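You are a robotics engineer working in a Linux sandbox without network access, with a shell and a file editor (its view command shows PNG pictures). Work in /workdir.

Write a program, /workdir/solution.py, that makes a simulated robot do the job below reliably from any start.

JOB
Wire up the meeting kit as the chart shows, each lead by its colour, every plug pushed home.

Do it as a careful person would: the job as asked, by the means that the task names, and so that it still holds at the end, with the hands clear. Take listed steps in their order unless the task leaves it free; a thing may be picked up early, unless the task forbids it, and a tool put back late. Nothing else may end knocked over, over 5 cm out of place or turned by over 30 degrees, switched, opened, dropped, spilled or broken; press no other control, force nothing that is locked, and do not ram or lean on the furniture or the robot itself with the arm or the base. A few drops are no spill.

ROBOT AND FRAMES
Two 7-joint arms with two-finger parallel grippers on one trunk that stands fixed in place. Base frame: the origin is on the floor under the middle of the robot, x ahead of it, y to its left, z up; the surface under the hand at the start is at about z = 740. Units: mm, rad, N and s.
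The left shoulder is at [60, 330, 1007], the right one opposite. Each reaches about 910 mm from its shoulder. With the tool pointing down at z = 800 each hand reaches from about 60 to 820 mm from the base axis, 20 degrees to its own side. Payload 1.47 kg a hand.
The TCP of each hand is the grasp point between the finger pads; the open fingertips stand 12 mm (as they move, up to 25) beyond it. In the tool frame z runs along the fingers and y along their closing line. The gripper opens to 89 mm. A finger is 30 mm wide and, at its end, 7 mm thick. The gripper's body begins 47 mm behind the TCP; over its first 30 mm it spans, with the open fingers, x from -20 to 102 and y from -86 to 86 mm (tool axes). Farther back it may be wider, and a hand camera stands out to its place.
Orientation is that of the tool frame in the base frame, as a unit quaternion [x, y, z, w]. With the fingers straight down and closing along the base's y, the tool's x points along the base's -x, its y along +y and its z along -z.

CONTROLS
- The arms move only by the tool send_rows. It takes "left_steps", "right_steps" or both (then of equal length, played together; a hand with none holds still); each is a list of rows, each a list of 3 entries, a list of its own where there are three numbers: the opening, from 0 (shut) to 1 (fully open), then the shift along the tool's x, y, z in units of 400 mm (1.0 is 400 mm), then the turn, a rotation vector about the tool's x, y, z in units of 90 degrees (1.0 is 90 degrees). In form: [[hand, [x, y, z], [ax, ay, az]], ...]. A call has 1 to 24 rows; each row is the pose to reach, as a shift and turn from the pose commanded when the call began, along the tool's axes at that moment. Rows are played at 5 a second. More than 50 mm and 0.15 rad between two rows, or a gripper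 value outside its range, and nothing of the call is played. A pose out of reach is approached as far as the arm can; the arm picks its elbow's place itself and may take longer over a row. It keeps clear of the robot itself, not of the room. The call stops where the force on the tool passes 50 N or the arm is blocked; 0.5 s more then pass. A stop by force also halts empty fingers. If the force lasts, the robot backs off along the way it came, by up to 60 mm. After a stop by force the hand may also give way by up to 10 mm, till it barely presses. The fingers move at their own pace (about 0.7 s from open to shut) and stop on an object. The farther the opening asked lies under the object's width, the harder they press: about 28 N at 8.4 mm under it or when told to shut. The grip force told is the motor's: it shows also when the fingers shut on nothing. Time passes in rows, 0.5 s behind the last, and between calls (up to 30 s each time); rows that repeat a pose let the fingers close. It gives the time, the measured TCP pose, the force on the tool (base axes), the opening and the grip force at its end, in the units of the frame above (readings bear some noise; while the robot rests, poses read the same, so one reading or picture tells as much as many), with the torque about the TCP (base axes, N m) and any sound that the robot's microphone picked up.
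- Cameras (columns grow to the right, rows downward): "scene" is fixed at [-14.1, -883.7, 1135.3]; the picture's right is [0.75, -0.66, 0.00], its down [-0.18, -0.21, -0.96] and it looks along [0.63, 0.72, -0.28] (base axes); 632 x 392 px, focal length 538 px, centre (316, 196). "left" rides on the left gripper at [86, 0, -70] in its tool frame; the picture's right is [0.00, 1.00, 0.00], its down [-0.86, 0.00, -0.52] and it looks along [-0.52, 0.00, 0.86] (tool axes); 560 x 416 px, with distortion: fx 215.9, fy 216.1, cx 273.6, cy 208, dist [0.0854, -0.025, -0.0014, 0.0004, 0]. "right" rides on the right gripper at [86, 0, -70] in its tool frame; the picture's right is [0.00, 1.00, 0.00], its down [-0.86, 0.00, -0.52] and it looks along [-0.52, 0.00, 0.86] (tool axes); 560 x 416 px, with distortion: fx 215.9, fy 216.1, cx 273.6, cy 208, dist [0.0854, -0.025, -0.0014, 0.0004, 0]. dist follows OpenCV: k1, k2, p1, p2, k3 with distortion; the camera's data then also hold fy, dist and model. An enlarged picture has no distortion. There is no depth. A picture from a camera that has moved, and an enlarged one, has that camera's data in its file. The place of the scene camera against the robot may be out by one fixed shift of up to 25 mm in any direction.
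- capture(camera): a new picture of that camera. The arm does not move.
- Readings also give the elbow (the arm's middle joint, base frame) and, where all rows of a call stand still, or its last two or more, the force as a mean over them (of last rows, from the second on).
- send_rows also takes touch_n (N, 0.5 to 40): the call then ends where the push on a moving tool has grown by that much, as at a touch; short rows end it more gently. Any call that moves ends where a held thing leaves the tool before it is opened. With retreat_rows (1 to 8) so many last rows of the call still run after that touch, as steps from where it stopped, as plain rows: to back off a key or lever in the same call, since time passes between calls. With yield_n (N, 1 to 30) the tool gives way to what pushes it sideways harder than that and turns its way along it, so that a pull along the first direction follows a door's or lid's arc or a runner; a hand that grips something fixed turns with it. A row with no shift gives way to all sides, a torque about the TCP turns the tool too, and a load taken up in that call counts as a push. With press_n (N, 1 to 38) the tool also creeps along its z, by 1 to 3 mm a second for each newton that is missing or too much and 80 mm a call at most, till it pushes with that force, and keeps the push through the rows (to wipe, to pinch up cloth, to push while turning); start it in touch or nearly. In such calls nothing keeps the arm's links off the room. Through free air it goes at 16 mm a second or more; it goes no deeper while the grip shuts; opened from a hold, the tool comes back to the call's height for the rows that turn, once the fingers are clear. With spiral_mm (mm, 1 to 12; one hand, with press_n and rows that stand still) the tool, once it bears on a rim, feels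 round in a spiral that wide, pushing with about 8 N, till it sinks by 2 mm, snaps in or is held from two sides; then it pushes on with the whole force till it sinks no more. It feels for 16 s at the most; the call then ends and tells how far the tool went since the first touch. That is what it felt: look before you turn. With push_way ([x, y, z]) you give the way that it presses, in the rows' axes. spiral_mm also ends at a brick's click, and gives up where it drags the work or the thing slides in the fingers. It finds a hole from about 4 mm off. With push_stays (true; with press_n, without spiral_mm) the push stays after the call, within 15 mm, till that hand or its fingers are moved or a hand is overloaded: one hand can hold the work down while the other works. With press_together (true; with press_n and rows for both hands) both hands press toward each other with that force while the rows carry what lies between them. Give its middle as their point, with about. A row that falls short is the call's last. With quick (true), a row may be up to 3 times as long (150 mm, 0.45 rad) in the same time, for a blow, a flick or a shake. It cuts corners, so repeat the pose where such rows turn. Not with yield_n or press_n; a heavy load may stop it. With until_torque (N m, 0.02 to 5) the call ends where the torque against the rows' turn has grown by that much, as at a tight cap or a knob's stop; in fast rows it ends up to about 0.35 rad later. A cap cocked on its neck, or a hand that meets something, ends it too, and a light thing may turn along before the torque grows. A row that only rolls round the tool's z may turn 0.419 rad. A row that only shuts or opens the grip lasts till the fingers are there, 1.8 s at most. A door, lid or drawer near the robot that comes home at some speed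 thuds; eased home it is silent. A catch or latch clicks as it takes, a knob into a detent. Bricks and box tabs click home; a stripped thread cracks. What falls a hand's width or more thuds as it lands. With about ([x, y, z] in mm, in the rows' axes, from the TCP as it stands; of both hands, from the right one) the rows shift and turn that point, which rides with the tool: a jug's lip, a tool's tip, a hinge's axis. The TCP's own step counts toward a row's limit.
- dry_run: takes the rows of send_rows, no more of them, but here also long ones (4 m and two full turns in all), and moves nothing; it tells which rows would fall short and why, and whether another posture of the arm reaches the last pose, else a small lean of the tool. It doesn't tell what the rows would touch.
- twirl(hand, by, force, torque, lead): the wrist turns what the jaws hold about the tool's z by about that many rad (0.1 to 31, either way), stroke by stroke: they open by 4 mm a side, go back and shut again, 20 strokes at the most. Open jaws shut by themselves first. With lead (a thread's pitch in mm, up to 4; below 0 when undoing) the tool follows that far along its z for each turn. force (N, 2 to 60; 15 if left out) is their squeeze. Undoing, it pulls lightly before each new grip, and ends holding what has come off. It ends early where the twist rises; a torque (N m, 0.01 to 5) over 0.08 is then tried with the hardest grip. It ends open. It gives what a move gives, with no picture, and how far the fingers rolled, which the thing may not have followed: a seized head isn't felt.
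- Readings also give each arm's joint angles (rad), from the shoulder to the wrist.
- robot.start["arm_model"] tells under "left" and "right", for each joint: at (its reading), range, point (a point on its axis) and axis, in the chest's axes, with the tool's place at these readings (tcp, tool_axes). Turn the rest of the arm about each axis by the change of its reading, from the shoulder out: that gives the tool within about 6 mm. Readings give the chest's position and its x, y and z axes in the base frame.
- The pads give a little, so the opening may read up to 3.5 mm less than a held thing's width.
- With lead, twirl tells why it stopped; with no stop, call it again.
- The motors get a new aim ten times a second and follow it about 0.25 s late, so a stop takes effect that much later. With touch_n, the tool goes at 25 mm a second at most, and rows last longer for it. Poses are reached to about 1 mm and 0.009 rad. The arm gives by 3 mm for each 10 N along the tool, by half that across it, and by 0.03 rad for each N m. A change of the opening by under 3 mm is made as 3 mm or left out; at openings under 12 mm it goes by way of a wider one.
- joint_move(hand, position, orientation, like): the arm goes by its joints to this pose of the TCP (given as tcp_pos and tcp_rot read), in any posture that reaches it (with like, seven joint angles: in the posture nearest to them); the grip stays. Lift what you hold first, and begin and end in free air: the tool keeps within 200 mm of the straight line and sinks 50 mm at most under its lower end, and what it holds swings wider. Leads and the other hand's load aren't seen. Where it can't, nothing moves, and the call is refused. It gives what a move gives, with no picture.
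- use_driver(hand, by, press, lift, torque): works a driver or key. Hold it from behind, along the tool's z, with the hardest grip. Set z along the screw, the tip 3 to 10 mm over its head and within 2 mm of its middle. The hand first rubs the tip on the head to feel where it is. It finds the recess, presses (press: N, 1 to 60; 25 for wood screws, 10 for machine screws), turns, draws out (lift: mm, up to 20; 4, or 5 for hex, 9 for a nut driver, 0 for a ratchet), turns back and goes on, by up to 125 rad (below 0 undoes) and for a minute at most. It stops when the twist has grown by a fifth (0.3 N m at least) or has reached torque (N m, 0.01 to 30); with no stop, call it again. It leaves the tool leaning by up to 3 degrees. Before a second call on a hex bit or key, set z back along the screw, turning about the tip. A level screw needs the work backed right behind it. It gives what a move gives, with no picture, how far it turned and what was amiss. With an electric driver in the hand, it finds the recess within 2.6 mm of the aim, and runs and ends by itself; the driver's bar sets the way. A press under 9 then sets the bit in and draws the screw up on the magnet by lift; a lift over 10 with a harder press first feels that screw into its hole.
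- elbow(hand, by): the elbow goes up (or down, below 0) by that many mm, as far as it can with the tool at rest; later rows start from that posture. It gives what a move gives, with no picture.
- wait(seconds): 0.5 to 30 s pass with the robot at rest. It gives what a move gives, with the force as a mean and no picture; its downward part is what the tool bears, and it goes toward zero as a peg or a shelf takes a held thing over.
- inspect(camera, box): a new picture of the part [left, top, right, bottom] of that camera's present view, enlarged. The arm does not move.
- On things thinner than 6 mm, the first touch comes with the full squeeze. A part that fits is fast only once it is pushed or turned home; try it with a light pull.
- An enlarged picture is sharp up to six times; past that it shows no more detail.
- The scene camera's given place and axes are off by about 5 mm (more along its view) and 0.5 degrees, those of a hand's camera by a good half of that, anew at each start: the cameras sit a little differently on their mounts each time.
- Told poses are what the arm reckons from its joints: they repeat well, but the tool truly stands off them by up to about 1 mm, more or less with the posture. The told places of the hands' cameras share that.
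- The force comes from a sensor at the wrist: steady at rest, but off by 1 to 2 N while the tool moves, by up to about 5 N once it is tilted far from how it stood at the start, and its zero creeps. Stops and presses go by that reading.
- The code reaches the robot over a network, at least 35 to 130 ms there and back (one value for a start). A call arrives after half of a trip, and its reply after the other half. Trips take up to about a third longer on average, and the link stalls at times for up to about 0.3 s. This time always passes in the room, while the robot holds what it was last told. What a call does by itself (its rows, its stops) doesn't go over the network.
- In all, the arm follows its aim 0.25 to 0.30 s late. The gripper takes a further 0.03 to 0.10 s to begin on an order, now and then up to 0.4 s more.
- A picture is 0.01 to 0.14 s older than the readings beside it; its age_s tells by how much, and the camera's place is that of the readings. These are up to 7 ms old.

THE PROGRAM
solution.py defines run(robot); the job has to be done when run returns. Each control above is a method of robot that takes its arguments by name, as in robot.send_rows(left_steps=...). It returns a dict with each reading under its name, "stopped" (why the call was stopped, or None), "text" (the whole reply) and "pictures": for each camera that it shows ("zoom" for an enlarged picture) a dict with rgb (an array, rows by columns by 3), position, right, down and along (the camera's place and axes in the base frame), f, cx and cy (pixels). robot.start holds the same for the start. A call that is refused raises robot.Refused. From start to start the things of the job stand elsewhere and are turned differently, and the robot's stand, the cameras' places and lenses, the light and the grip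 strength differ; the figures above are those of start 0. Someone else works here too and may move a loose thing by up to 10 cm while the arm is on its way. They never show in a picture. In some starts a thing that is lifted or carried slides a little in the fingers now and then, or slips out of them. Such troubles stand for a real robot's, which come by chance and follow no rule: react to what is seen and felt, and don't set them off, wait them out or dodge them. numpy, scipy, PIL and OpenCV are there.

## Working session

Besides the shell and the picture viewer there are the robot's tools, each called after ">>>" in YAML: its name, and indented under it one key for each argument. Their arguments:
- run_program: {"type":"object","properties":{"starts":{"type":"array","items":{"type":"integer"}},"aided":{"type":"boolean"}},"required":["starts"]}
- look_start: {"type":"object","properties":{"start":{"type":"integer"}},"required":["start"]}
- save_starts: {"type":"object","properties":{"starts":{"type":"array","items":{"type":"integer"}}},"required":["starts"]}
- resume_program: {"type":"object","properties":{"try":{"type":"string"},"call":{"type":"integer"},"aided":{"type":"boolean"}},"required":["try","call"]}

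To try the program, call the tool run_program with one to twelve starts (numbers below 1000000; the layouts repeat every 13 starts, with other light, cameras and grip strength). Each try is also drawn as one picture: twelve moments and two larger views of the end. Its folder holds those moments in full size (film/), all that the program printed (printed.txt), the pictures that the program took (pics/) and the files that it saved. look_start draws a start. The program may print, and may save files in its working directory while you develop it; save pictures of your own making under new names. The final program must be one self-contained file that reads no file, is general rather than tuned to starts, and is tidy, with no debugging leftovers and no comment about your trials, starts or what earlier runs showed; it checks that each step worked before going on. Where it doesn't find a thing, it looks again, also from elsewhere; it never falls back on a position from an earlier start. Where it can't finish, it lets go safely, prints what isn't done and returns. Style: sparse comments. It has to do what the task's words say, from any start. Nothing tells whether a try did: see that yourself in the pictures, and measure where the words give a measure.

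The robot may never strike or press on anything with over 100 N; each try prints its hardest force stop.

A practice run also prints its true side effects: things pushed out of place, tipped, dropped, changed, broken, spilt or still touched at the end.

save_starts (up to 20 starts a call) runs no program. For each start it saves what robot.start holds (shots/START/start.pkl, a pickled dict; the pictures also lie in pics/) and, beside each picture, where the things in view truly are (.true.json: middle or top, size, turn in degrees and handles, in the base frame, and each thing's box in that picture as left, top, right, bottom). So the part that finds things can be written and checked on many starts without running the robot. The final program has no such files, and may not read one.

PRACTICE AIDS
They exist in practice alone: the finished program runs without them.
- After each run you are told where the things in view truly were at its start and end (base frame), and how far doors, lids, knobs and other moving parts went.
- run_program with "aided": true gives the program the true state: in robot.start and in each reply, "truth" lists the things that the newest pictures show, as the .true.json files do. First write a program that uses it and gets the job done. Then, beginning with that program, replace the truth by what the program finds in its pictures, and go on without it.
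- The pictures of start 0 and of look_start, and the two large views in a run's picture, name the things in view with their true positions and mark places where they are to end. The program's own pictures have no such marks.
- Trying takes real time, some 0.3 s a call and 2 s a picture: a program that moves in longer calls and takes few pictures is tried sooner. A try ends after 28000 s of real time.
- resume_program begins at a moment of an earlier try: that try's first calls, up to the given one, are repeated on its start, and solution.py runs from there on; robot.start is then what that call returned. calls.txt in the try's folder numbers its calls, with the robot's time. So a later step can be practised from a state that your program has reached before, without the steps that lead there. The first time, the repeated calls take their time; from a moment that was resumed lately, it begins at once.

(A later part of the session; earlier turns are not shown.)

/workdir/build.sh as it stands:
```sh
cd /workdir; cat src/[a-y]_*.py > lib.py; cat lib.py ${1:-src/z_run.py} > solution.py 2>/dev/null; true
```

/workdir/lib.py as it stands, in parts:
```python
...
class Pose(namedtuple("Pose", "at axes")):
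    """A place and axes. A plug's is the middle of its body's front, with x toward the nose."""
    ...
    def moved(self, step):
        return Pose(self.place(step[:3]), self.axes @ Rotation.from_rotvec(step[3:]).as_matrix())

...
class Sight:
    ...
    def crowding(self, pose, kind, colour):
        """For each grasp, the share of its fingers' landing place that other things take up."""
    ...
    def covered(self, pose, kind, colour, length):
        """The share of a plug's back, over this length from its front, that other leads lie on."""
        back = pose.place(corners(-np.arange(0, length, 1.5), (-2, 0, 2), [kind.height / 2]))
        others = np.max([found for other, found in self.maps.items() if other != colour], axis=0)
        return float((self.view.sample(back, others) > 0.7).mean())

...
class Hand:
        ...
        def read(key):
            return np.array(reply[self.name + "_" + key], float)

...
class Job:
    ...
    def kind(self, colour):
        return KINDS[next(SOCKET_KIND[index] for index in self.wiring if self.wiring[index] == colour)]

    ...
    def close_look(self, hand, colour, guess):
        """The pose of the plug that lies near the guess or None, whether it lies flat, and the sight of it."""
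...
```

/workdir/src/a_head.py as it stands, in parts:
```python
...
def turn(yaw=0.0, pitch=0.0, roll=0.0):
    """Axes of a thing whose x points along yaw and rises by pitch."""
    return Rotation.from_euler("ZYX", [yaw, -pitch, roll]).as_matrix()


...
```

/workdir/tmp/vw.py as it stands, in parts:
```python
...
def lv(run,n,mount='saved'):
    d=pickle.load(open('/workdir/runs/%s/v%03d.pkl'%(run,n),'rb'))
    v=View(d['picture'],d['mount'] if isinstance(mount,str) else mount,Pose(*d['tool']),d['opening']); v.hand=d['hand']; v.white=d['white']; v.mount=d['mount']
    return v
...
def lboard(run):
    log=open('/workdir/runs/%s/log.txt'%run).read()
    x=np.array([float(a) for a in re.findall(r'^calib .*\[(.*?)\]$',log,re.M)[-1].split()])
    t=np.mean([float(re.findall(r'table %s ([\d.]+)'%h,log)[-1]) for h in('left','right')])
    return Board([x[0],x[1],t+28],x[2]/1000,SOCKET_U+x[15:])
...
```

```bash
cd /workdir; cat src/g_job.py src/y_dbg.py src/z_run.py
```

```text
class Stuck(Exception):
    """The job can't go on."""


Loose = namedtuple("Loose", "colour pose score sight")


class Job:
    def __init__(self, robot):
        self.hands = [Hand(robot, name) for name in HANDS]
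        self.board, self.wiring = None, {}
        self.seated, self.parked, self.sights = set(), set(), {}
        self.setbacks = Counter()
        self.tried, self.blanks = defaultdict(list), []

    def kind(self, colour):
        return KINDS[next(SOCKET_KIND[index] for index in self.wiring if self.wiring[index] == colour)]

    def open_sockets(self, colour=None):
        return [index for index in sorted(self.wiring)
                if index not in self.seated and colour in (None, self.wiring[index])]

    def seat(self, index, out=0.0):
        return Pose(self.board.socket(index) - out * self.board.inward, turn(self.board.yaw))

    def abreast(self, hand, aside):
        """The place along the board that lies so far to this hand's side of the robot."""
        return self.board.place([self.board.origin[0], hand.chain.side * aside, 0])[0]

    def station(self, hand, aside, out, height, yaw=0.0, lean=0.0):
        """Brings a hand before the board; the other one makes way."""
        side, u = hand.chain.side, self.abreast(hand, aside)
        self.make_way(hand)
        return hand.go(*[Pose(self.board.point(u, out, height), tool_axes(self.board.yaw + side * (yaw + more), lean))
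                         for more in (0.0, 0.12, 0.25, -0.25)])

    def make_way(self, hand):
        self.parked.discard(hand.name)
        for other in self.hands:
            if other is not hand:
                self.park(other)

    def park(self, hand):
        if hand.name in self.parked:
            return
        if hand.aim.at[2] < hand.table + HOVER_HEIGHT - 1:
            hand.rise(HOVER_HEIGHT)
        side, u = hand.chain.side, self.abreast(hand, 290)
        if not hand.go(*[Pose(self.board.point(u, out, 260), tool_axes(self.board.yaw + side * yaw))
                         for out, yaw in ((150, 0.0), (150, 0.15), (150, -0.15), (150, -0.3), (110, 0.3))]):
            raise Stuck("the %s hand can't get out of the way" % hand.name)
        self.parked.add(hand.name)

    def locate_board(self):
        views = [hand.wide for hand in self.hands]
        for ahead, aside in ((400, 200), (480, 260), (330, 200), (0, 0)):
            self.board, match = find_board(views, TABLE_GUESS)
            dbg("board", self.board.origin, self.board.yaw, match)
            if match > 0.6:
                return
            views = []
            for hand in self.hands if ahead else ():
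                place = np.array([ahead, hand.chain.side * aside, TABLE_GUESS + 250])
                hand.go(*[Pose(place, tool_axes(hand.chain.side * yaw)) for yaw in (0.0, 0.2, -0.3)])
                views.append(hand.look())
        raise Stuck("the kit wasn't found")

    def touch_table(self, hand, spot):
        """The table's height at a bare spot as this arm reckons it, or None."""
        above = np.r_[spot[:2], TABLE_GUESS + HOVER_HEIGHT]
        self.make_way(hand)
        if not hand.go(*[Pose(above, tool_axes(self.board.yaw + hand.chain.side * yaw)) for yaw in (0.1, 0.3, -0.3)]):
            return None
        hand.move(shifted(hand.aim, -45 * UP), opening=24, step=15, hold=1)
        rest = hand.force
        if not hand.move(shifted(hand.aim, -70 * UP), step=3, touch_n=3):
            hand.move(shifted(hand.aim, -3 * UP), hold=2)
        height = hand.pose.at[2] - finger_reach(hand.opening) if hand.force[2] - rest[2] > 1.5 else None
        hand.move(shifted(hand.aim, 80 * UP), opening=FULL_OPENING, step=20)
        dbg("touch", hand.name, height)
        return height

    def feel_table(self, hand):
        """Touches the table until two spots agree on its height."""
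        self.park(hand)
        view = hand.look()
        hand.white = table_white(view, self.board)
        sight, heights = Sight(view, hand.white, self.board), []
        for aside, out in ((120, 80), (260, 80), (190, 150), (120, 150), (300, 130)):
            near = self.board.point(self.abreast(hand, aside), out, 0)
            height = self.touch_table(hand, middle(sight.free_spot(near)))
            if height is not None:
                alike = [other for other in heights if abs(other - height) < 2.0]
                if alike:
                    hand.table = np.mean(alike + [height])
                    dbg("table", hand.name, hand.table)
                    return
                heights.append(height)
        raise Stuck("the table's height is unclear")

    def measure(self):
        """Finds the table's height, the sockets' places and how the cameras sit on the hands."""
        for hand in self.hands:
            self.feel_table(hand)
        table = np.mean([hand.table for hand in self.hands])
        self.board = Board(np.r_[self.board.origin[:2], table + SOCKET_HEIGHT], self.board.yaw)
        views = []
        for shift in (0, 45, -40):
            for hand in self.hands[::-1]:
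                for aside, out, height, yaw in ((70, 45, 110, 0.1), (140, 75, 110, 0.85), (170, 110, 100, 0.1),
                                                (280, 50, 125, 0.1)):
                    if self.station(hand, aside + shift, out, height, yaw):
                        views.append((hand.name, hand.look()))
            result = calibrate(views, self.board)
            if result is not None:
                self.board, mounts = result
                for hand in self.hands:
                    hand.mount = mounts[hand.name]
                return
            self.board = find_board([view for _, view in views], table)[0]
        raise Stuck("the sockets weren't found")

    def study_chart(self):
        centre = SOCKET_U[-1] / 2
        for hand, shift, out, zoom in ((1, 0, 150, 1.8), (0, 0, 150, 1.8), (1, 90, 110, 1.5), (0, -90, 110, 1.5),
                                       (1, 0, 190, 2.2)):
            hand = self.hands[hand]
            aside = hand.chain.side * self.board.point(centre + shift, 0, 0)[1]
            if self.station(hand, max(aside, -40), out, 340, 0.05, 0.6):
                view = hand.look(self.board.point(centre + shift, -200, 150), zoom)
                self.wiring = read_chart(view, self.board) or {}
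                dbg("chart", self.wiring)
                if self.wiring:
                    return
        raise Stuck("the chart couldn't be read")

    def sight(self, hand, point=None, zoom=1.0):
        hidden = [self.seat(index).place(np.vstack(plug_parts(KINDS[SOCKET_KIND[index]])[:2])) for index in self.seated]
        return Sight(hand.look(point, zoom), hand.white, self.board, hidden)

    def survey(self, effort):
        """The loose plugs that are still to go in; with effort, the hands look from nearer places too."""
        for hand in self.hands:
            self.park(hand)
        self.sights = {hand.name: self.sight(hand) for hand in self.hands}
        sights = list(self.sights.values())
        for hand in self.hands if effort else ():
            for aside in (40, 220, 400):
                if self.station(hand, aside, 220 - 50 * effort, 170, 0.3 * (effort - 1)):
                    sights.append(self.sight(hand))
        loose = []
        for colour in sorted({self.wiring[index] for index in self.open_sockets()}):
            found = []
            for sight in sights:
                for score, pose in sight.plugs(colour, self.kind(colour)):
                    ray = pose.at - sight.view.origin
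                    score -= 0.25 * max(0.0, np.hypot(*ray[:2]) / -ray[2] - 0.7)
                    score -= 0.2 * sum(np.linalg.norm(pose.at - at) < 15 for at in self.blanks)
                    if score > 0.8 - 0.12 * effort:
                        found.append(Loose(colour, pose, score, sight))
            best = []
            for plug in sorted(found, key=lambda plug: -plug.score):
                if all(np.linalg.norm(middle(plug.pose) - middle(other.pose)) > 24 for other in best):
                    best.append(plug)
            loose += best[:len(self.open_sockets(colour))]
        dbg("survey", effort, [(p.colour, self.board.place(p.pose.at).round().tolist(), round(p.pose.yaw, 2), round(float(p.score), 2)) for p in loose])
        return loose

    def socket_for(self, plug, loose):
        """The socket that keeps a lead's two ends from crossing."""
        sockets = self.open_sockets(plug.colour)
        u = self.board.place(plug.pose.at)[0]
        twins = [self.board.place(other.pose.at)[0] for other in loose if other.colour == plug.colour and other is not plug]
        return sockets[0] if u < (twins[0] if twins else SOCKET_U[sockets].mean()) else sockets[-1]

    def trouble(self, plug, loose):
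        """How hard a plug is to take now, and how much its lead would then get in the way of the others."""
        kind, index = self.kind(plug.colour), self.socket_for(plug, loose)
        others = [other for other in loose if other is not plug]
        cord = plug.sight.cord_after(plug.colour, plug.pose, self.board.socket(index))
        gaps = [np.linalg.norm((cord - middle(other.pose))[:, :2], axis=1).min() for other in others]
        cost = sum(np.exp(-(gap / 32) ** 2) for gap in gaps)

        # A short lead that is pushed together springs out; a lead's last end draws its whole cord in.
        twins = [other.pose.at for other in others if other.colour == plug.colour]
        span = np.linalg.norm(twins[0] - plug.pose.at) if twins else np.inf
        if span < SHORT_LEAD:
            cost += 1.5 * ramp(span - abs(self.board.place(twins[0])[0] - SOCKET_U[index]), 15, 70)
        if len(self.open_sockets(plug.colour)) == 1:
            first, last = SOCKET_U[[i for i in sorted(self.wiring) if self.wiring[i] == plug.colour]]
            cost += (last - first) / 400 * sum(first - 25 < self.board.place(other.pose.at)[0] < last + 25
                                               for other in others)

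        cost += min(4 * plug.sight.crowding(plug.pose, kind, plug.colour)[0], 0.6)
        cost += min(4 * plug.sight.covered(plug.pose, kind, plug.colour, 65), 0.4)
        return (cost + max(0.0, 1 - plug.score) + self.board.place(plug.pose.at)[1] / 2000
                + 0.15 * self.setbacks[plug.colour])

    def wire(self):
        effort = 0
        for _ in range(70):
            if not self.open_sockets() and self.verify():
                return
            loose = [plug for plug in self.survey(effort) if self.setbacks[plug.colour] < 14]
            if not loose:
                effort += 1
                if effort > 3:
                    raise Stuck("no plug is left that can be taken")
                continue
            effort = 0
            dbg("costs", [round(float(self.trouble(p, loose)), 2) for p in loose])
            plug = min(loose, key=lambda plug: self.trouble(plug, loose))
            index = self.socket_for(plug, loose)
            dbg("=== TAKE", plug.colour, index)
            if self.plug_in(plug, index):
                self.seated.add(index)
                self.tried, self.blanks = defaultdict(list), []
            else:
                dbg("=== SETBACK", plug.colour)
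                self.setbacks[plug.colour] += 1

    def tool_over(self, hand, pose, back, height, flip=False):
        at = pose.place([-back, 0, 0])
        return Pose(np.r_[at[:2], hand.table + height], tool_axes(pose.yaw + np.pi * flip))

    def approach(self, pose, index):
        """Brings a hand over a plug, in a posture that also serves for the way on.

        Returns the hand and whether it is turned round, so that it can only shift the plug.
        """
        goal = self.seat(index, 10)
        hands = sorted(self.hands, key=lambda hand: -hand.chain.side * (pose.at[1] + goal.at[1]))
        for flip in (False, True):
            for hand in hands:
                if min(hand.chain.side * pose.at[1], hand.chain.side * goal.at[1]) < -150 and hand is hands[1]:
                    continue
                last = self.seat(index, 90) if flip else goal
                way = [self.tool_over(hand, where, GRASPS[0].back, height, flip) for where, height in
                       ((pose, HOVER_HEIGHT), (pose, FINGER_LENGTH), (pose, CARRY_HEIGHT), (last, 48))]
                cost, posture = hand.chain.plan(way, hand.joints)
                dbg("plan", hand.name, flip, cost)
                if posture is not None:
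                    self.make_way(hand)
                    if hand.travel(way[0], posture):
                        return hand, flip
        return None, False

    def close_look(self, hand, colour, guess):
        """The pose of the plug that lies near the guess or None, whether it lies flat, and the sight of it."""
        kind = self.kind(colour)
        sight = self.sight(hand, middle(guess), 3.0)
        seen = [(score, rough) for score, rough in sight.plugs(colour, kind)[:3] if score > 0.6]
        best, most = None, max(0.3, 0.5 - 0.04 * self.setbacks[colour])
        for score, rough in seen:
            for start in (rough, rough.moved(np.array([-BODY_LENGTH, 0, 0, 0, 0, np.pi]))):
                pose, found = best_fit(sight.view, sight.rgb, colour, kind, start, (3, 3, 0.4, 0.03, 0.04, 0.15),
                                       (0, -5, -10, 5))
                dbg("close", score, found, pose.seen_from(guess).at, pose.seen_from(guess).yaw, pose.pitch)
                found -= np.linalg.norm(middle(pose) - middle(guess)) / 400 + 0.02 * abs(wrap(pose.yaw - guess.yaw))
                if found > most:
                    best, most = pose, found
        flat = best is not None
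        if not flat and seen and seen[0][0] > 0.9:
            best = seen[0][1]
        if best is None:
            return None, False, sight
        return Pose(np.r_[best.at[:2], hand.table + kind.height / 2], turn(best.yaw)), flat, sight

    def pick(self, hand, colour, pose, grasp, flip):
        """Closes the fingers on the plug; False, with the hand raised again, if they hold nothing."""
        low = self.tool_over(hand, pose, grasp.back, FINGER_LENGTH + grasp.rise, flip)
        opening = grasp_width(self.kind(colour), grasp) + 2 * grasp.gap
        hand.move(shifted(low, 55 * UP), opening=opening, step=15, hold=2)
        if hand.move(low, step=3, hold=1, touch_n=3.5) or hand.pose.at[2] - low.at[2] < 1.5:
            hand.set_fingers(0)
            dbg("width", hand.opening - self.kind(colour).width)
            if hand.opening > 2:
                return True
            hand.set_fingers(opening)
        hand.rise(HOVER_HEIGHT)
        return False

    def slide(self, hand, colour, pose, shift, flip):
        """Rests the shut fingertips on a plug that has no room beside it, and draws it over the table."""
        kind = self.kind(colour)
        back = BODY_LENGTH / 2 + 0.1 * shift @ pose.axes[:, 0]
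        aside = np.clip(shift @ pose.axes[:, 1], -0.8, 0.8) * pose.axes[:, 1]
        top = self.tool_over(hand, shifted(pose, aside), back, FINGER_LENGTH + kind.height, flip)
        hand.move(shifted(top, 45 * UP), opening=0, step=15, hold=3)
        if not hand.move(shifted(top, -5 * UP), step=4, touch_n=3) and hand.pose.at[2] < top.at[2] + 6:
            hand.move(shifted(hand.aim, -0.9 * UP), hold=2)
            hand.move(shifted(hand.aim, shift), step=3, touch_n=6)
        hand.rise(HOVER_HEIGHT)
        hand.set_fingers(24)

    def plug_in(self, plug, index):
        """One go at a plug. It ends with the hand empty and raised."""
        colour, kind, pose = plug.colour, self.kind(plug.colour), plug.pose
        for _ in range(4):
            guess = pose
            hand, flip = self.approach(guess, index)
            if hand is None:
                return False
            pose, flat, sight = self.close_look(hand, colour, guess)
            if pose is None:
                self.blanks.append(guess.at)
                return False
            if np.linalg.norm(pose.at - guess.at) < 20 and abs(wrap(pose.yaw - guess.yaw)) < 0.2:
                break
        else:
            pose, flat = guess, False
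        versus("hover", colour, kind, pose)

        tried = Counter(grasp for at, grasp in self.tried[colour] if np.linalg.norm(at - pose.at) < 20)
        costs = {grasp: grasp.cost + 6 * np.sqrt(share) for grasp, share in zip(GRASPS, sight.crowding(pose, kind, colour))}
        if flat:
            costs[None] = SLIDE_COST + 6 * np.sqrt(sight.covered(pose, kind, colour, BODY_LENGTH))
        grasp = min(costs, key=lambda grasp: costs[grasp] + 3 * tried[grasp])
        self.tried[colour].append((pose.at, grasp))
        dbg("grasp", GRASPS.index(grasp) if grasp else "S", np.array(list(costs.values())))
        if not flat:
            dbg("ROUGH")
        if grasp is None:
            dbg("slide", plug.sight.way_out(pose, kind))
            self.slide(hand, colour, pose, plug.sight.way_out(pose, kind), flip)
            return False
        if not self.pick(hand, colour, pose, grasp, flip):
            return False
        held = Pose(pose.seen_from(hand.pose).at * [1, 0, 1], tool_axes(np.pi * flip).T)
        firm = grasp.firm and flat and not flip and abs(hand.opening - kind.width) < 0.65
        if firm and self.insert(hand, colour, held, index):
            self.let_go(hand)
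            return True
        self.set_down(hand, colour, held, index)
        return False

    def tool_for(self, held, pose):
        """The tool's pose that puts the held plug at this pose."""
        axes = pose.axes @ held.axes.T
        return Pose(pose.at - axes @ held.at, axes)

    def carry(self, hand, goal):
        """Takes the held plug over the other leads to the goal; False if it snags or is lost."""
        width = hand.opening
        high = [Pose(np.r_[pose.at[:2], hand.table + CARRY_HEIGHT], pose.axes) for pose in (hand.aim, goal)]
        return hand.move(*high, goal, step=5, touch_n=5) and abs(hand.opening - width) < 1.5

    def in_hand(self, hand, colour, held, shifts=(0,)):
        """A picture of the plug in the fingers, its pose there, and how well that matches."""
        guess = held.carried_by(hand.pose)
        view = hand.look(guess.place([-5, 0, 0]), 3.5)
        pose, found = best_fit(view, view.rgb / hand.white, colour, self.kind(colour), guess,
                               (3, 1.5, 0.1, 0.01, 0.005, 0.01), shifts)
        versus("held", colour, self.kind(colour), guess)
        dbg("in hand", pose.seen_from(guess).at, found)
        return view, pose.seen_from(hand.pose), found

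    def insert(self, hand, colour, held, index):
        """Carries the plug to its socket and pushes it home; else leaves it in the hand, clear of the socket."""
        kind, inward, socket = self.kind(colour), self.board.inward, self.board.socket(index)
        _, first, first_found = self.in_hand(hand, colour, held, (0, -5, -10, 5))
        if -first.at[0] < 16.0:
            return False
        before = self.seat(index, kind.nose + STANDOFF)
        before = self.tool_for(held, shifted(before, UP * (hand.table - self.board.table + AIM_HIGH)))
        if not self.carry(hand, before):
            return False
        view, second, found = self.in_hand(hand, colour, first)
        if abs(second.at[0] - first.at[0]) > 1.8 or found < 0.45 * first_found:
            dbg("SLID")
            return False
        hole, match = find_socket(view, self.board, index, 4.0, hole_only=True)
        offset = (hole if match > 0.6 else socket) - second.carried_by(hand.pose).at
        shift = (offset @ self.board.along) * self.board.along + (offset @ inward - kind.nose - 5) * inward
        near = Pose(np.r_[(hand.pose.at + shift)[:2], before.at[2]], before.axes)
        dbg("hole", hole - socket, match, "shift", shift)
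        hand.move(near, step=4, hold=2)
        hand.trim(near)
        rest, width = hand.force, hand.opening
        home = self.push(hand, rest, 7.0)
        if not home and abs(hand.opening - width) < 1.5:
            dbg("SPIRAL")
            self.unload(hand)
            hand.move(near, step=4, hold=1)
            hand.feel_round(inward, 20)
            home = "snap" in hand.heard
            if (hand.pose.at - near.at) @ inward > 7 or home:
                home = self.push(hand, rest, 2.5, inside=True)
        if not home:
            self.unload(hand)
            hand.move(shifted(hand.aim, inward * ((before.at - hand.aim.at) @ inward)), step=4)
        return home

    def push(self, hand, rest, first_step, inside=False):
        """Pushes by small steps, giving way sideways, until the plug clicks or the force is too much."""
        inward, width = self.board.inward, hand.opening
        clicked, touch, step = inside and "snap" in hand.heard, None, first_step * inward
        for _ in range(30):
            hand.move(shifted(hand.aim, step), step=3, hold=2)
            if clicked:
                return True
            force, depth = hand.force - rest, hand.pose.at @ inward
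            push = -force @ inward
            clicked = "snap" in hand.heard
            if touch is None and push > 3:
                touch = depth
            inside = inside or (touch is not None and depth - touch > 1.5)
            if push > (MOST_PUSH if inside else 20) or hand.stopped or abs(hand.opening - width) > 1.5:
                return clicked
            step = (1.5 if clicked else 2.5) * inward + inside * np.clip(0.15 * (force + push * inward), -1, 1)
        return False

    def unload(self, hand):
        hand.move(hand.pose, step=5, hold=1)

    def let_go(self, hand):
        self.unload(hand)
        hand.set_fingers(max(hand.opening + 10, 14))
        hand.rise(HOVER_HEIGHT)

    def set_down(self, hand, colour, held, index):
        """Lays the plug, if it is still held, on bare table near its socket, pointing at the board."""
        kind = self.kind(colour)
        dbg("set down", hand.opening)
        if hand.opening > 2:
            near = (self.seat(index, 90).at + hand.pose.at) / 2
            spot = self.sights[hand.name].free_spot(near, colour)
            spot = Pose(np.r_[spot.at[:2], hand.table + kind.height / 2 + 0.5], spot.axes)
            if not self.carry(hand, self.tool_for(held, spot)) and hand.pose.at[2] > hand.table + 40:
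                hand.move(Pose(np.r_[hand.aim.at[:2], self.tool_for(held, spot).at[2]], hand.aim.axes), step=5, touch_n=4)
        self.let_go(hand)

    def verify(self):
        """Looks at every plugged socket; those whose plug isn't there count as open again."""
        for index in sorted(self.seated):
            seat, colour = self.seat(index), self.wiring[index]
            hand = max(self.hands, key=lambda hand: hand.chain.side * seat.at[1])
            for again in (False, True):
                if again or hand.name in self.parked or abs(hand.pose.at[1] - seat.at[1]) > 100:
                    self.station(hand, hand.chain.side * (seat.at[1] - 70 * (not again)), 30, 120, 0.1)
                view = hand.look(middle(seat), 4.0)
                pose, found = best_fit(view, view.rgb / hand.white, colour, self.kind(colour), seat,
                                       (3, 2, 0.3, 0.01, 0.01, 0.02), (0, -5))
                dbg("verify", index, colour, pose.seen_from(seat).at, found)
                if found > 0.35 and np.linalg.norm(pose.at - seat.at) < 4.5:
                    break
            else:
                self.seated.remove(index)
        return not self.open_sockets()

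    def finish(self):
        """Leaves both hands empty and clear of the kit."""
        for hand in self.hands:
            try:
                if hand.grip == 0 and hand.opening > 2:
                    low = np.r_[hand.aim.at[:2], hand.table + FINGER_LENGTH + 2]
                    hand.move(Pose(low, hand.aim.axes), step=5, touch_n=4)
                    self.let_go(hand)
                if self.board is not None:
                    self.park(hand)
            except (Stuck, hand.robot.Refused) as trouble:
                print("Not parked:", trouble)

import pickle as _pk
np.set_printoptions(precision=2, suppress=True, linewidth=250)
_n = [0]


def dbg(*a):
    print(*[round(float(x), 3) if isinstance(x, (float, np.floating)) else x for x in a])


def keep(hand, view):
    _n[0] += 1
    _pk.dump(dict(hand=hand.name, picture=dict(view.picture), mount=hand.mount, tool=tuple(view.tool), opening=view.opening, white=hand.white), open("v%03d.pkl" % _n[0], "wb"))
    print("   pic", _n[0], hand.name, round(view.focal[0]))
    return view



LEADS = {"red": "dc", "orange": "usb", "yellow": "lan", "green": "audio", "blue": "lan", "black": "video"}
_T = []


def truth(reply):
    _T[:] = reply.get("truth") or []
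    return reply


def versus(tag, colour, kind, pose):
    mid = pose.place([(kind.nose - 40) / 2, 0, 0])
    same = [t for t in _T if t["name"] == colour + " plug"]
    if same:
        t = min(same, key=lambda t: np.linalg.norm(mid - t["centre"]))
        dbg("   TRUTH", tag, colour, "est-true", mid - t["centre"], "yaw", np.degrees(wrap(pose.yaw - np.radians(t["yaw"] + 90))), "tilt", t["tilt"], t["foot_top_z"])


import sys


class Tee:
    def __init__(self):
        self.old, self.f = sys.stdout, open("log.txt", "w", buffering=1)

    def write(self, t):
        self.f.write(t)

    def flush(self):
        self.f.flush()


def run(robot):
    job = Job(robot)
    sys.stdout = Tee()
    try:
        job.locate_board()
        job.measure()
        job.study_chart()
        job.wire()
    except (Stuck, robot.Refused) as trouble:
        print("Stopped:", trouble)
    job.finish()
    missing = ["%s at socket %d" % (job.wiring[index], index + 1) for index in job.open_sockets()]
    sys.stdout = sys.stdout.old
    print("All plugs are home." if job.wiring and not missing else "Not done: " + (", ".join(missing) or "all leads"))
```

```bash
cd /workdir; cat tmp/vw.py; cat tmp/x4.py; cat tmp/x1.py; cat tmp/sm.sh; cat tmp/mkresume.py; ls runs/015_start17 | head -20
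```

```text
import sys,pickle,glob; sys.path.insert(0,'/workdir')
from lib import *
def lv(run,n,mount='saved'):
    d=pickle.load(open('/workdir/runs/%s/v%03d.pkl'%(run,n),'rb'))
    v=View(d['picture'],d['mount'] if isinstance(mount,str) else mount,Pose(*d['tool']),d['opening']); v.hand=d['hand']; v.white=d['white']; v.mount=d['mount']
    return v
def sheet(ims,path,cols=3,scale=1.0):
    h=max(i.shape[0] for i in ims); w=max(i.shape[1] for i in ims)
    rows=(len(ims)+cols-1)//cols
    S=np.zeros((rows*h,cols*w,3),np.uint8)
    for k,i in enumerate(ims):
        if i.ndim==2: i=np.dstack([i]*3)
        S[k//cols*h:k//cols*h+i.shape[0],k%cols*w:k%cols*w+i.shape[1]]=np.clip(i,0,255)
    if scale!=1: S=cv2.resize(S,None,fx=scale,fy=scale,interpolation=cv2.INTER_AREA if scale<1 else cv2.INTER_CUBIC)
    cv2.imwrite(path,S[...,::-1])
import re
def lboard(run):
    log=open('/workdir/runs/%s/log.txt'%run).read()
    x=np.array([float(a) for a in re.findall(r'^calib .*\[(.*?)\]$',log,re.M)[-1].split()])
    t=np.mean([float(re.findall(r'table %s ([\d.]+)'%h,log)[-1]) for h in('left','right')])
    return Board([x[0],x[1],t+28],x[2]/1000,SOCKET_U+x[15:])
def pics_before(run,word):
    out=[]
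    for l in open('/workdir/runs/%s/log.txt'%run):
        w=l.split()
        if w and w[0]=='pic': pic=int(w[1])
        if w and w[0]==word: out.append((pic,l.strip()))
    return out
from vw import *
import re
run='010_start4'
x=np.array([float(a) for a in re.findall(r'^calib .*\[(.*?)\]$',open('/workdir/runs/%s/log.txt'%run).read(),re.M)[-1].split()])
board=Board([x[0],x[1],768.4],x[2]/1000,SOCKET_U+x[15:])
for n in (60,77):
  v=lv(run,n)
  hid=[Pose(board.socket(i),turn(board.yaw)).place(np.vstack(plug_parts(KINDS[SOCKET_KIND[i]])[:2])) for i in [2,12,5,6,7,8,9,11,10]+[0]*(n>70)]
  S=Sight(v,v.white,board,hid)
  for c in('blue','yellow'):
    k=KINDS[LEADS[c]]
    for sc,p in S.plugs(c,k)[:1]:
        print(n,c,sc,S.way_out(p,k),S.covered(p,k,c),S.crowding(p,k))
from vw import *
import glob
run=sys.argv[1]; ns=[int(a) for a in sys.argv[2:]]
ims=[lv(run,n).rgb for n in ns]
sheet(ims,'/workdir/tmp/x.png',4 if len(ns)>6 else 3, 0.8 if len(ns)>6 else 1)
# compact summary of a run's log
for r in "$@"; do echo "## $r"; python3 - "$r" <<'PY'
import sys,re
line=''
t='0'
for l in open('/workdir/runs/%s/log.txt'%sys.argv[1]):
    l=l.rstrip()
    m=re.match(r'\s+(left|right) ([\d.]+) \[',l)
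    if m:
        t=m.group(2)
        if 'stopped' in l: line+=' STOP'
        h=re.search(r'heard: (\w+)',l)
        if h: line+=' <%s %s>'%(h.group(1),re.search(r'F \[\s*(\S+)',l).group(1))
        continue
    w=l.split()
    if not w or w[0] in('costs','TRUTH'): continue
    if w[0]=='pic': pic=w[1]; continue
    if l.startswith('=== TAKE'): print(line); line='%6s %s %s'%(t,w[2],w[3])
    elif w[0]=='plan': line+=' %s%s'%(w[1][0].upper(),'f' if w[2]=='True' else '')+('!' if w[3]=='inf' else '')
    elif w[0]=='close':
        if 'p'+pic not in line.split(): line+=' p%s c%s/%s'%(pic,w[1][:4],w[2][:4])
    elif w[0]=='grasp': line+=' g'+w[1]
    elif w[0]=='width': line+=' w'+w[1]
    elif l.startswith('in hand'): x=re.findall(r'-?[\d.]+',l); line+=' h%s/%s'%(x[0],x[3][:4])
    elif w[0]=='hole': x=re.findall(r'-?\d[\d.]*',l); line+=' o(%s,%s,%s)'%(x[1],x[2],x[3][:4])
    elif w[0]=='survey':
        if w[1]!='0': line+=' survey'+w[1]
    elif w[0]=='verify': x=re.findall(r'-?\d[\d.]*',l); line+=('\n' if x[0]=='0' else '')+' v%s:%s/%s'%(x[0],x[1],x[4][:4])
    elif w[0]=='calib': line+=' '+' '.join(w[:3])
    elif w[0]=='chart': line+=' chart'+('OK' if len(w)>5 else 'NO')
    elif l.startswith('=== SETBACK'): line+=' SETBACK'
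    else: line+=' '+l.strip()[:150]
print(line,'end',t)
PY
done
# usage: mkresume.py RUN "seated list" body.py  -> builds solution.py that restores the job's state and runs body(job, robot)
import sys,re,pickle,base64,zlib,glob,os,numpy as np,subprocess
run,seated,body=sys.argv[1:4]
n=int(re.search(r'start(\d+)',run).group(1))
st=pickle.load(open('/workdir/shots/%d/start.pkl'%n,'rb'))
def plain(x):
    if isinstance(x,dict): return {k:plain(v) for k,v in x.items() if k not in('rgb','truth')}
    if isinstance(x,np.ndarray): return x.tolist()
    return x
st=plain(dict(st))
log=open('/workdir/runs/%s/log.txt'%run).read()
tables={h:float(re.findall(r'table %s ([\d.]+)'%h,log)[-1]) for h in('left','right')}
x=[float(a) for a in re.findall(r'^calib .*\[(.*?)\]$',log,re.M)[-1].split()]
wiring=eval([w for w in re.findall(r'^chart (.*)',log,re.M) if len(w)>5][-1])
white={}
for f in sorted(glob.glob('/workdir/runs/%s/v*.pkl'%run))[:30]:
    d=pickle.load(open(f,'rb'))
    if d['white'] is not None: white[d['hand']]=list(map(float,d['white']))
src='''

def restore(robot):
    st = %r
    for p in st["pictures"].values():
        p["rgb"] = np.zeros((416, 560, 3), np.uint8)
    class R:
        start = st
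        def __getattr__(self, k): return getattr(robot, k)
    job = Job(R())
    sys.stdout = Tee()
    tables, x, white = %r, np.array(%r), %r
    job.board = Board([x[0], x[1], np.mean(list(tables.values())) + SOCKET_HEIGHT], x[2] / 1000, SOCKET_U + x[15:])
    job.wiring, job.seated = %r, set(%s)
    now = robot.wait(seconds=0.5)
    for k, hand in enumerate(job.hands):
        hand.mount = x[3 + 6 * k:9 + 6 * k] / [1, 1, 1, 1000, 1000, 1000]
        hand.table, hand.white = tables[hand.name], np.array(white[hand.name])
        hand.note(now)
        hand.aim, hand.grip = hand.pose, hand.opening
    return job


def run(robot):
    job = restore(robot)
    try:
        body(job, robot)
    except Exception:
        import traceback
        print(traceback.format_exc())
    sys.stdout = sys.stdout.old

''' % (st,tables,x,white,wiring,seated)
open('/workdir/tmp/z_res.py','w').write(src+open(body).read())
subprocess.run(['bash','/workdir/build.sh','tmp/z_res.py'])
calls.txt
film
film.png
log.txt
pics
printed.txt
solution.py
v001.pkl
v002.pkl
v003.pkl
v004.pkl
v005.pkl
v006.pkl
v007.pkl
v008.pkl
v009.pkl
v010.pkl
v011.pkl
v012.pkl
v013.pkl
```

```bash
cd /workdir/tmp; cat > x5.py <<'E'
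from vw import *
import types
def mk(run):
    job=Job.__new__(Job); job.board=lboard(run)
    log=open('/workdir/runs/%s/log.txt'%run).read()
    job.wiring=eval([w for w in re.findall(r'^chart (.*)',log,re.M) if len(w)>5][-1])
    job.setbacks=Counter(); job.seated=set()
    return job
for run,n,c in (('015_start11',72,None),('015_start11',74,None),('015_start17',54,'orange'),('015_start17',99,'orange')):
    job=mk(run); v=lv(run,n)
    hand=types.SimpleNamespace(white=v.white,table=job.board.table,look=lambda p,z:v)
    col=c
    if col is None:
        for l in open('/workdir/runs/%s/log.txt'%run):
            if l.startswith('=== TAKE'): col=l.split()[2]
            if l.split()[:2]==['pic',str(n)]: break
    guess=Pose(np.r_[v.tool.at[:2],746],turn(v.tool.yaw+np.pi)).moved(np.array([19.5,0,0,0,0,0]))
    pose,flat,sight=job.close_look(hand,col,guess)
    print(run,n,col,None if pose is None else (pose.at,pose.yaw),flat)
    if pose is not None: print(sight.crowding(pose,job.kind(col),col),sight.covered(pose,job.kind(col),col,30))
E
python3 x5.py; cd ..; bash build.sh
```

```text
close 0.963 0.755 [-23.9    0.14   0.65] -3.095 0.024
close 0.963 0.899 [5.79 1.56 0.61] 0.049 0.006
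close 0.617 0.898 [5.99 1.64 0.49] 0.052 0.009
close 0.617 0.509 [-15.83   0.62   0.71] -3.106 0.005
015_start11 72 blue (array([441.37,   7.56, 746.75]), 0.18018140460461812) True
[0.23 0.26 0.16 0.29 0.01 0.28 0.02 0.26 0.  ] 0.11666666666666667
close 0.978 0.764 [-30.36   2.48   0.64] 3.138 0.022
close 0.978 0.891 [-0.56  2.39  0.62] -0.002 0.013
close 0.661 0.636 [1.26 2.43 0.65] -0.001 0.016
close 0.661 0.387 [-20.29   2.44   0.7 ] 3.134 0.005
015_start11 74 blue (array([440.69,   7.49, 746.75]), 0.17511642359326096) True
[0.23 0.25 0.15 0.29 0.   0.29 0.01 0.28 0.  ] 0.11666666666666667
close 1.136 0.372 [ 0.37 -1.25  0.28] -0.588 -0.001
close 1.136 0.373 [-24.69  15.48   0.34] 2.55 -0.001
close 0.905 0.162 [ 39.06 -50.1    0.26] 0.071 -0.0
close 0.905 0.287 [ 22.84 -46.77   0.32] 2.866 -0.003
015_start17 54 orange (array([ 598.35, -150.38,  746.3 ]), 1.5707963267948963) False
[0.   0.   0.02 0.   0.32 0.   0.32 0.   0.28] 0.0
close 1.165 0.423 [8.82 0.73 0.28] -0.083 0.003
close 1.165 0.315 [-26.61   1.88   0.3 ] 3.094 0.003
015_start17 99 orange (array([ 598.39, -150.5 ,  746.3 ]), 1.7016960206944713) False
[0.   0.   0.01 0.   0.43 0.   0.37 0.   0.24] 0.0
```

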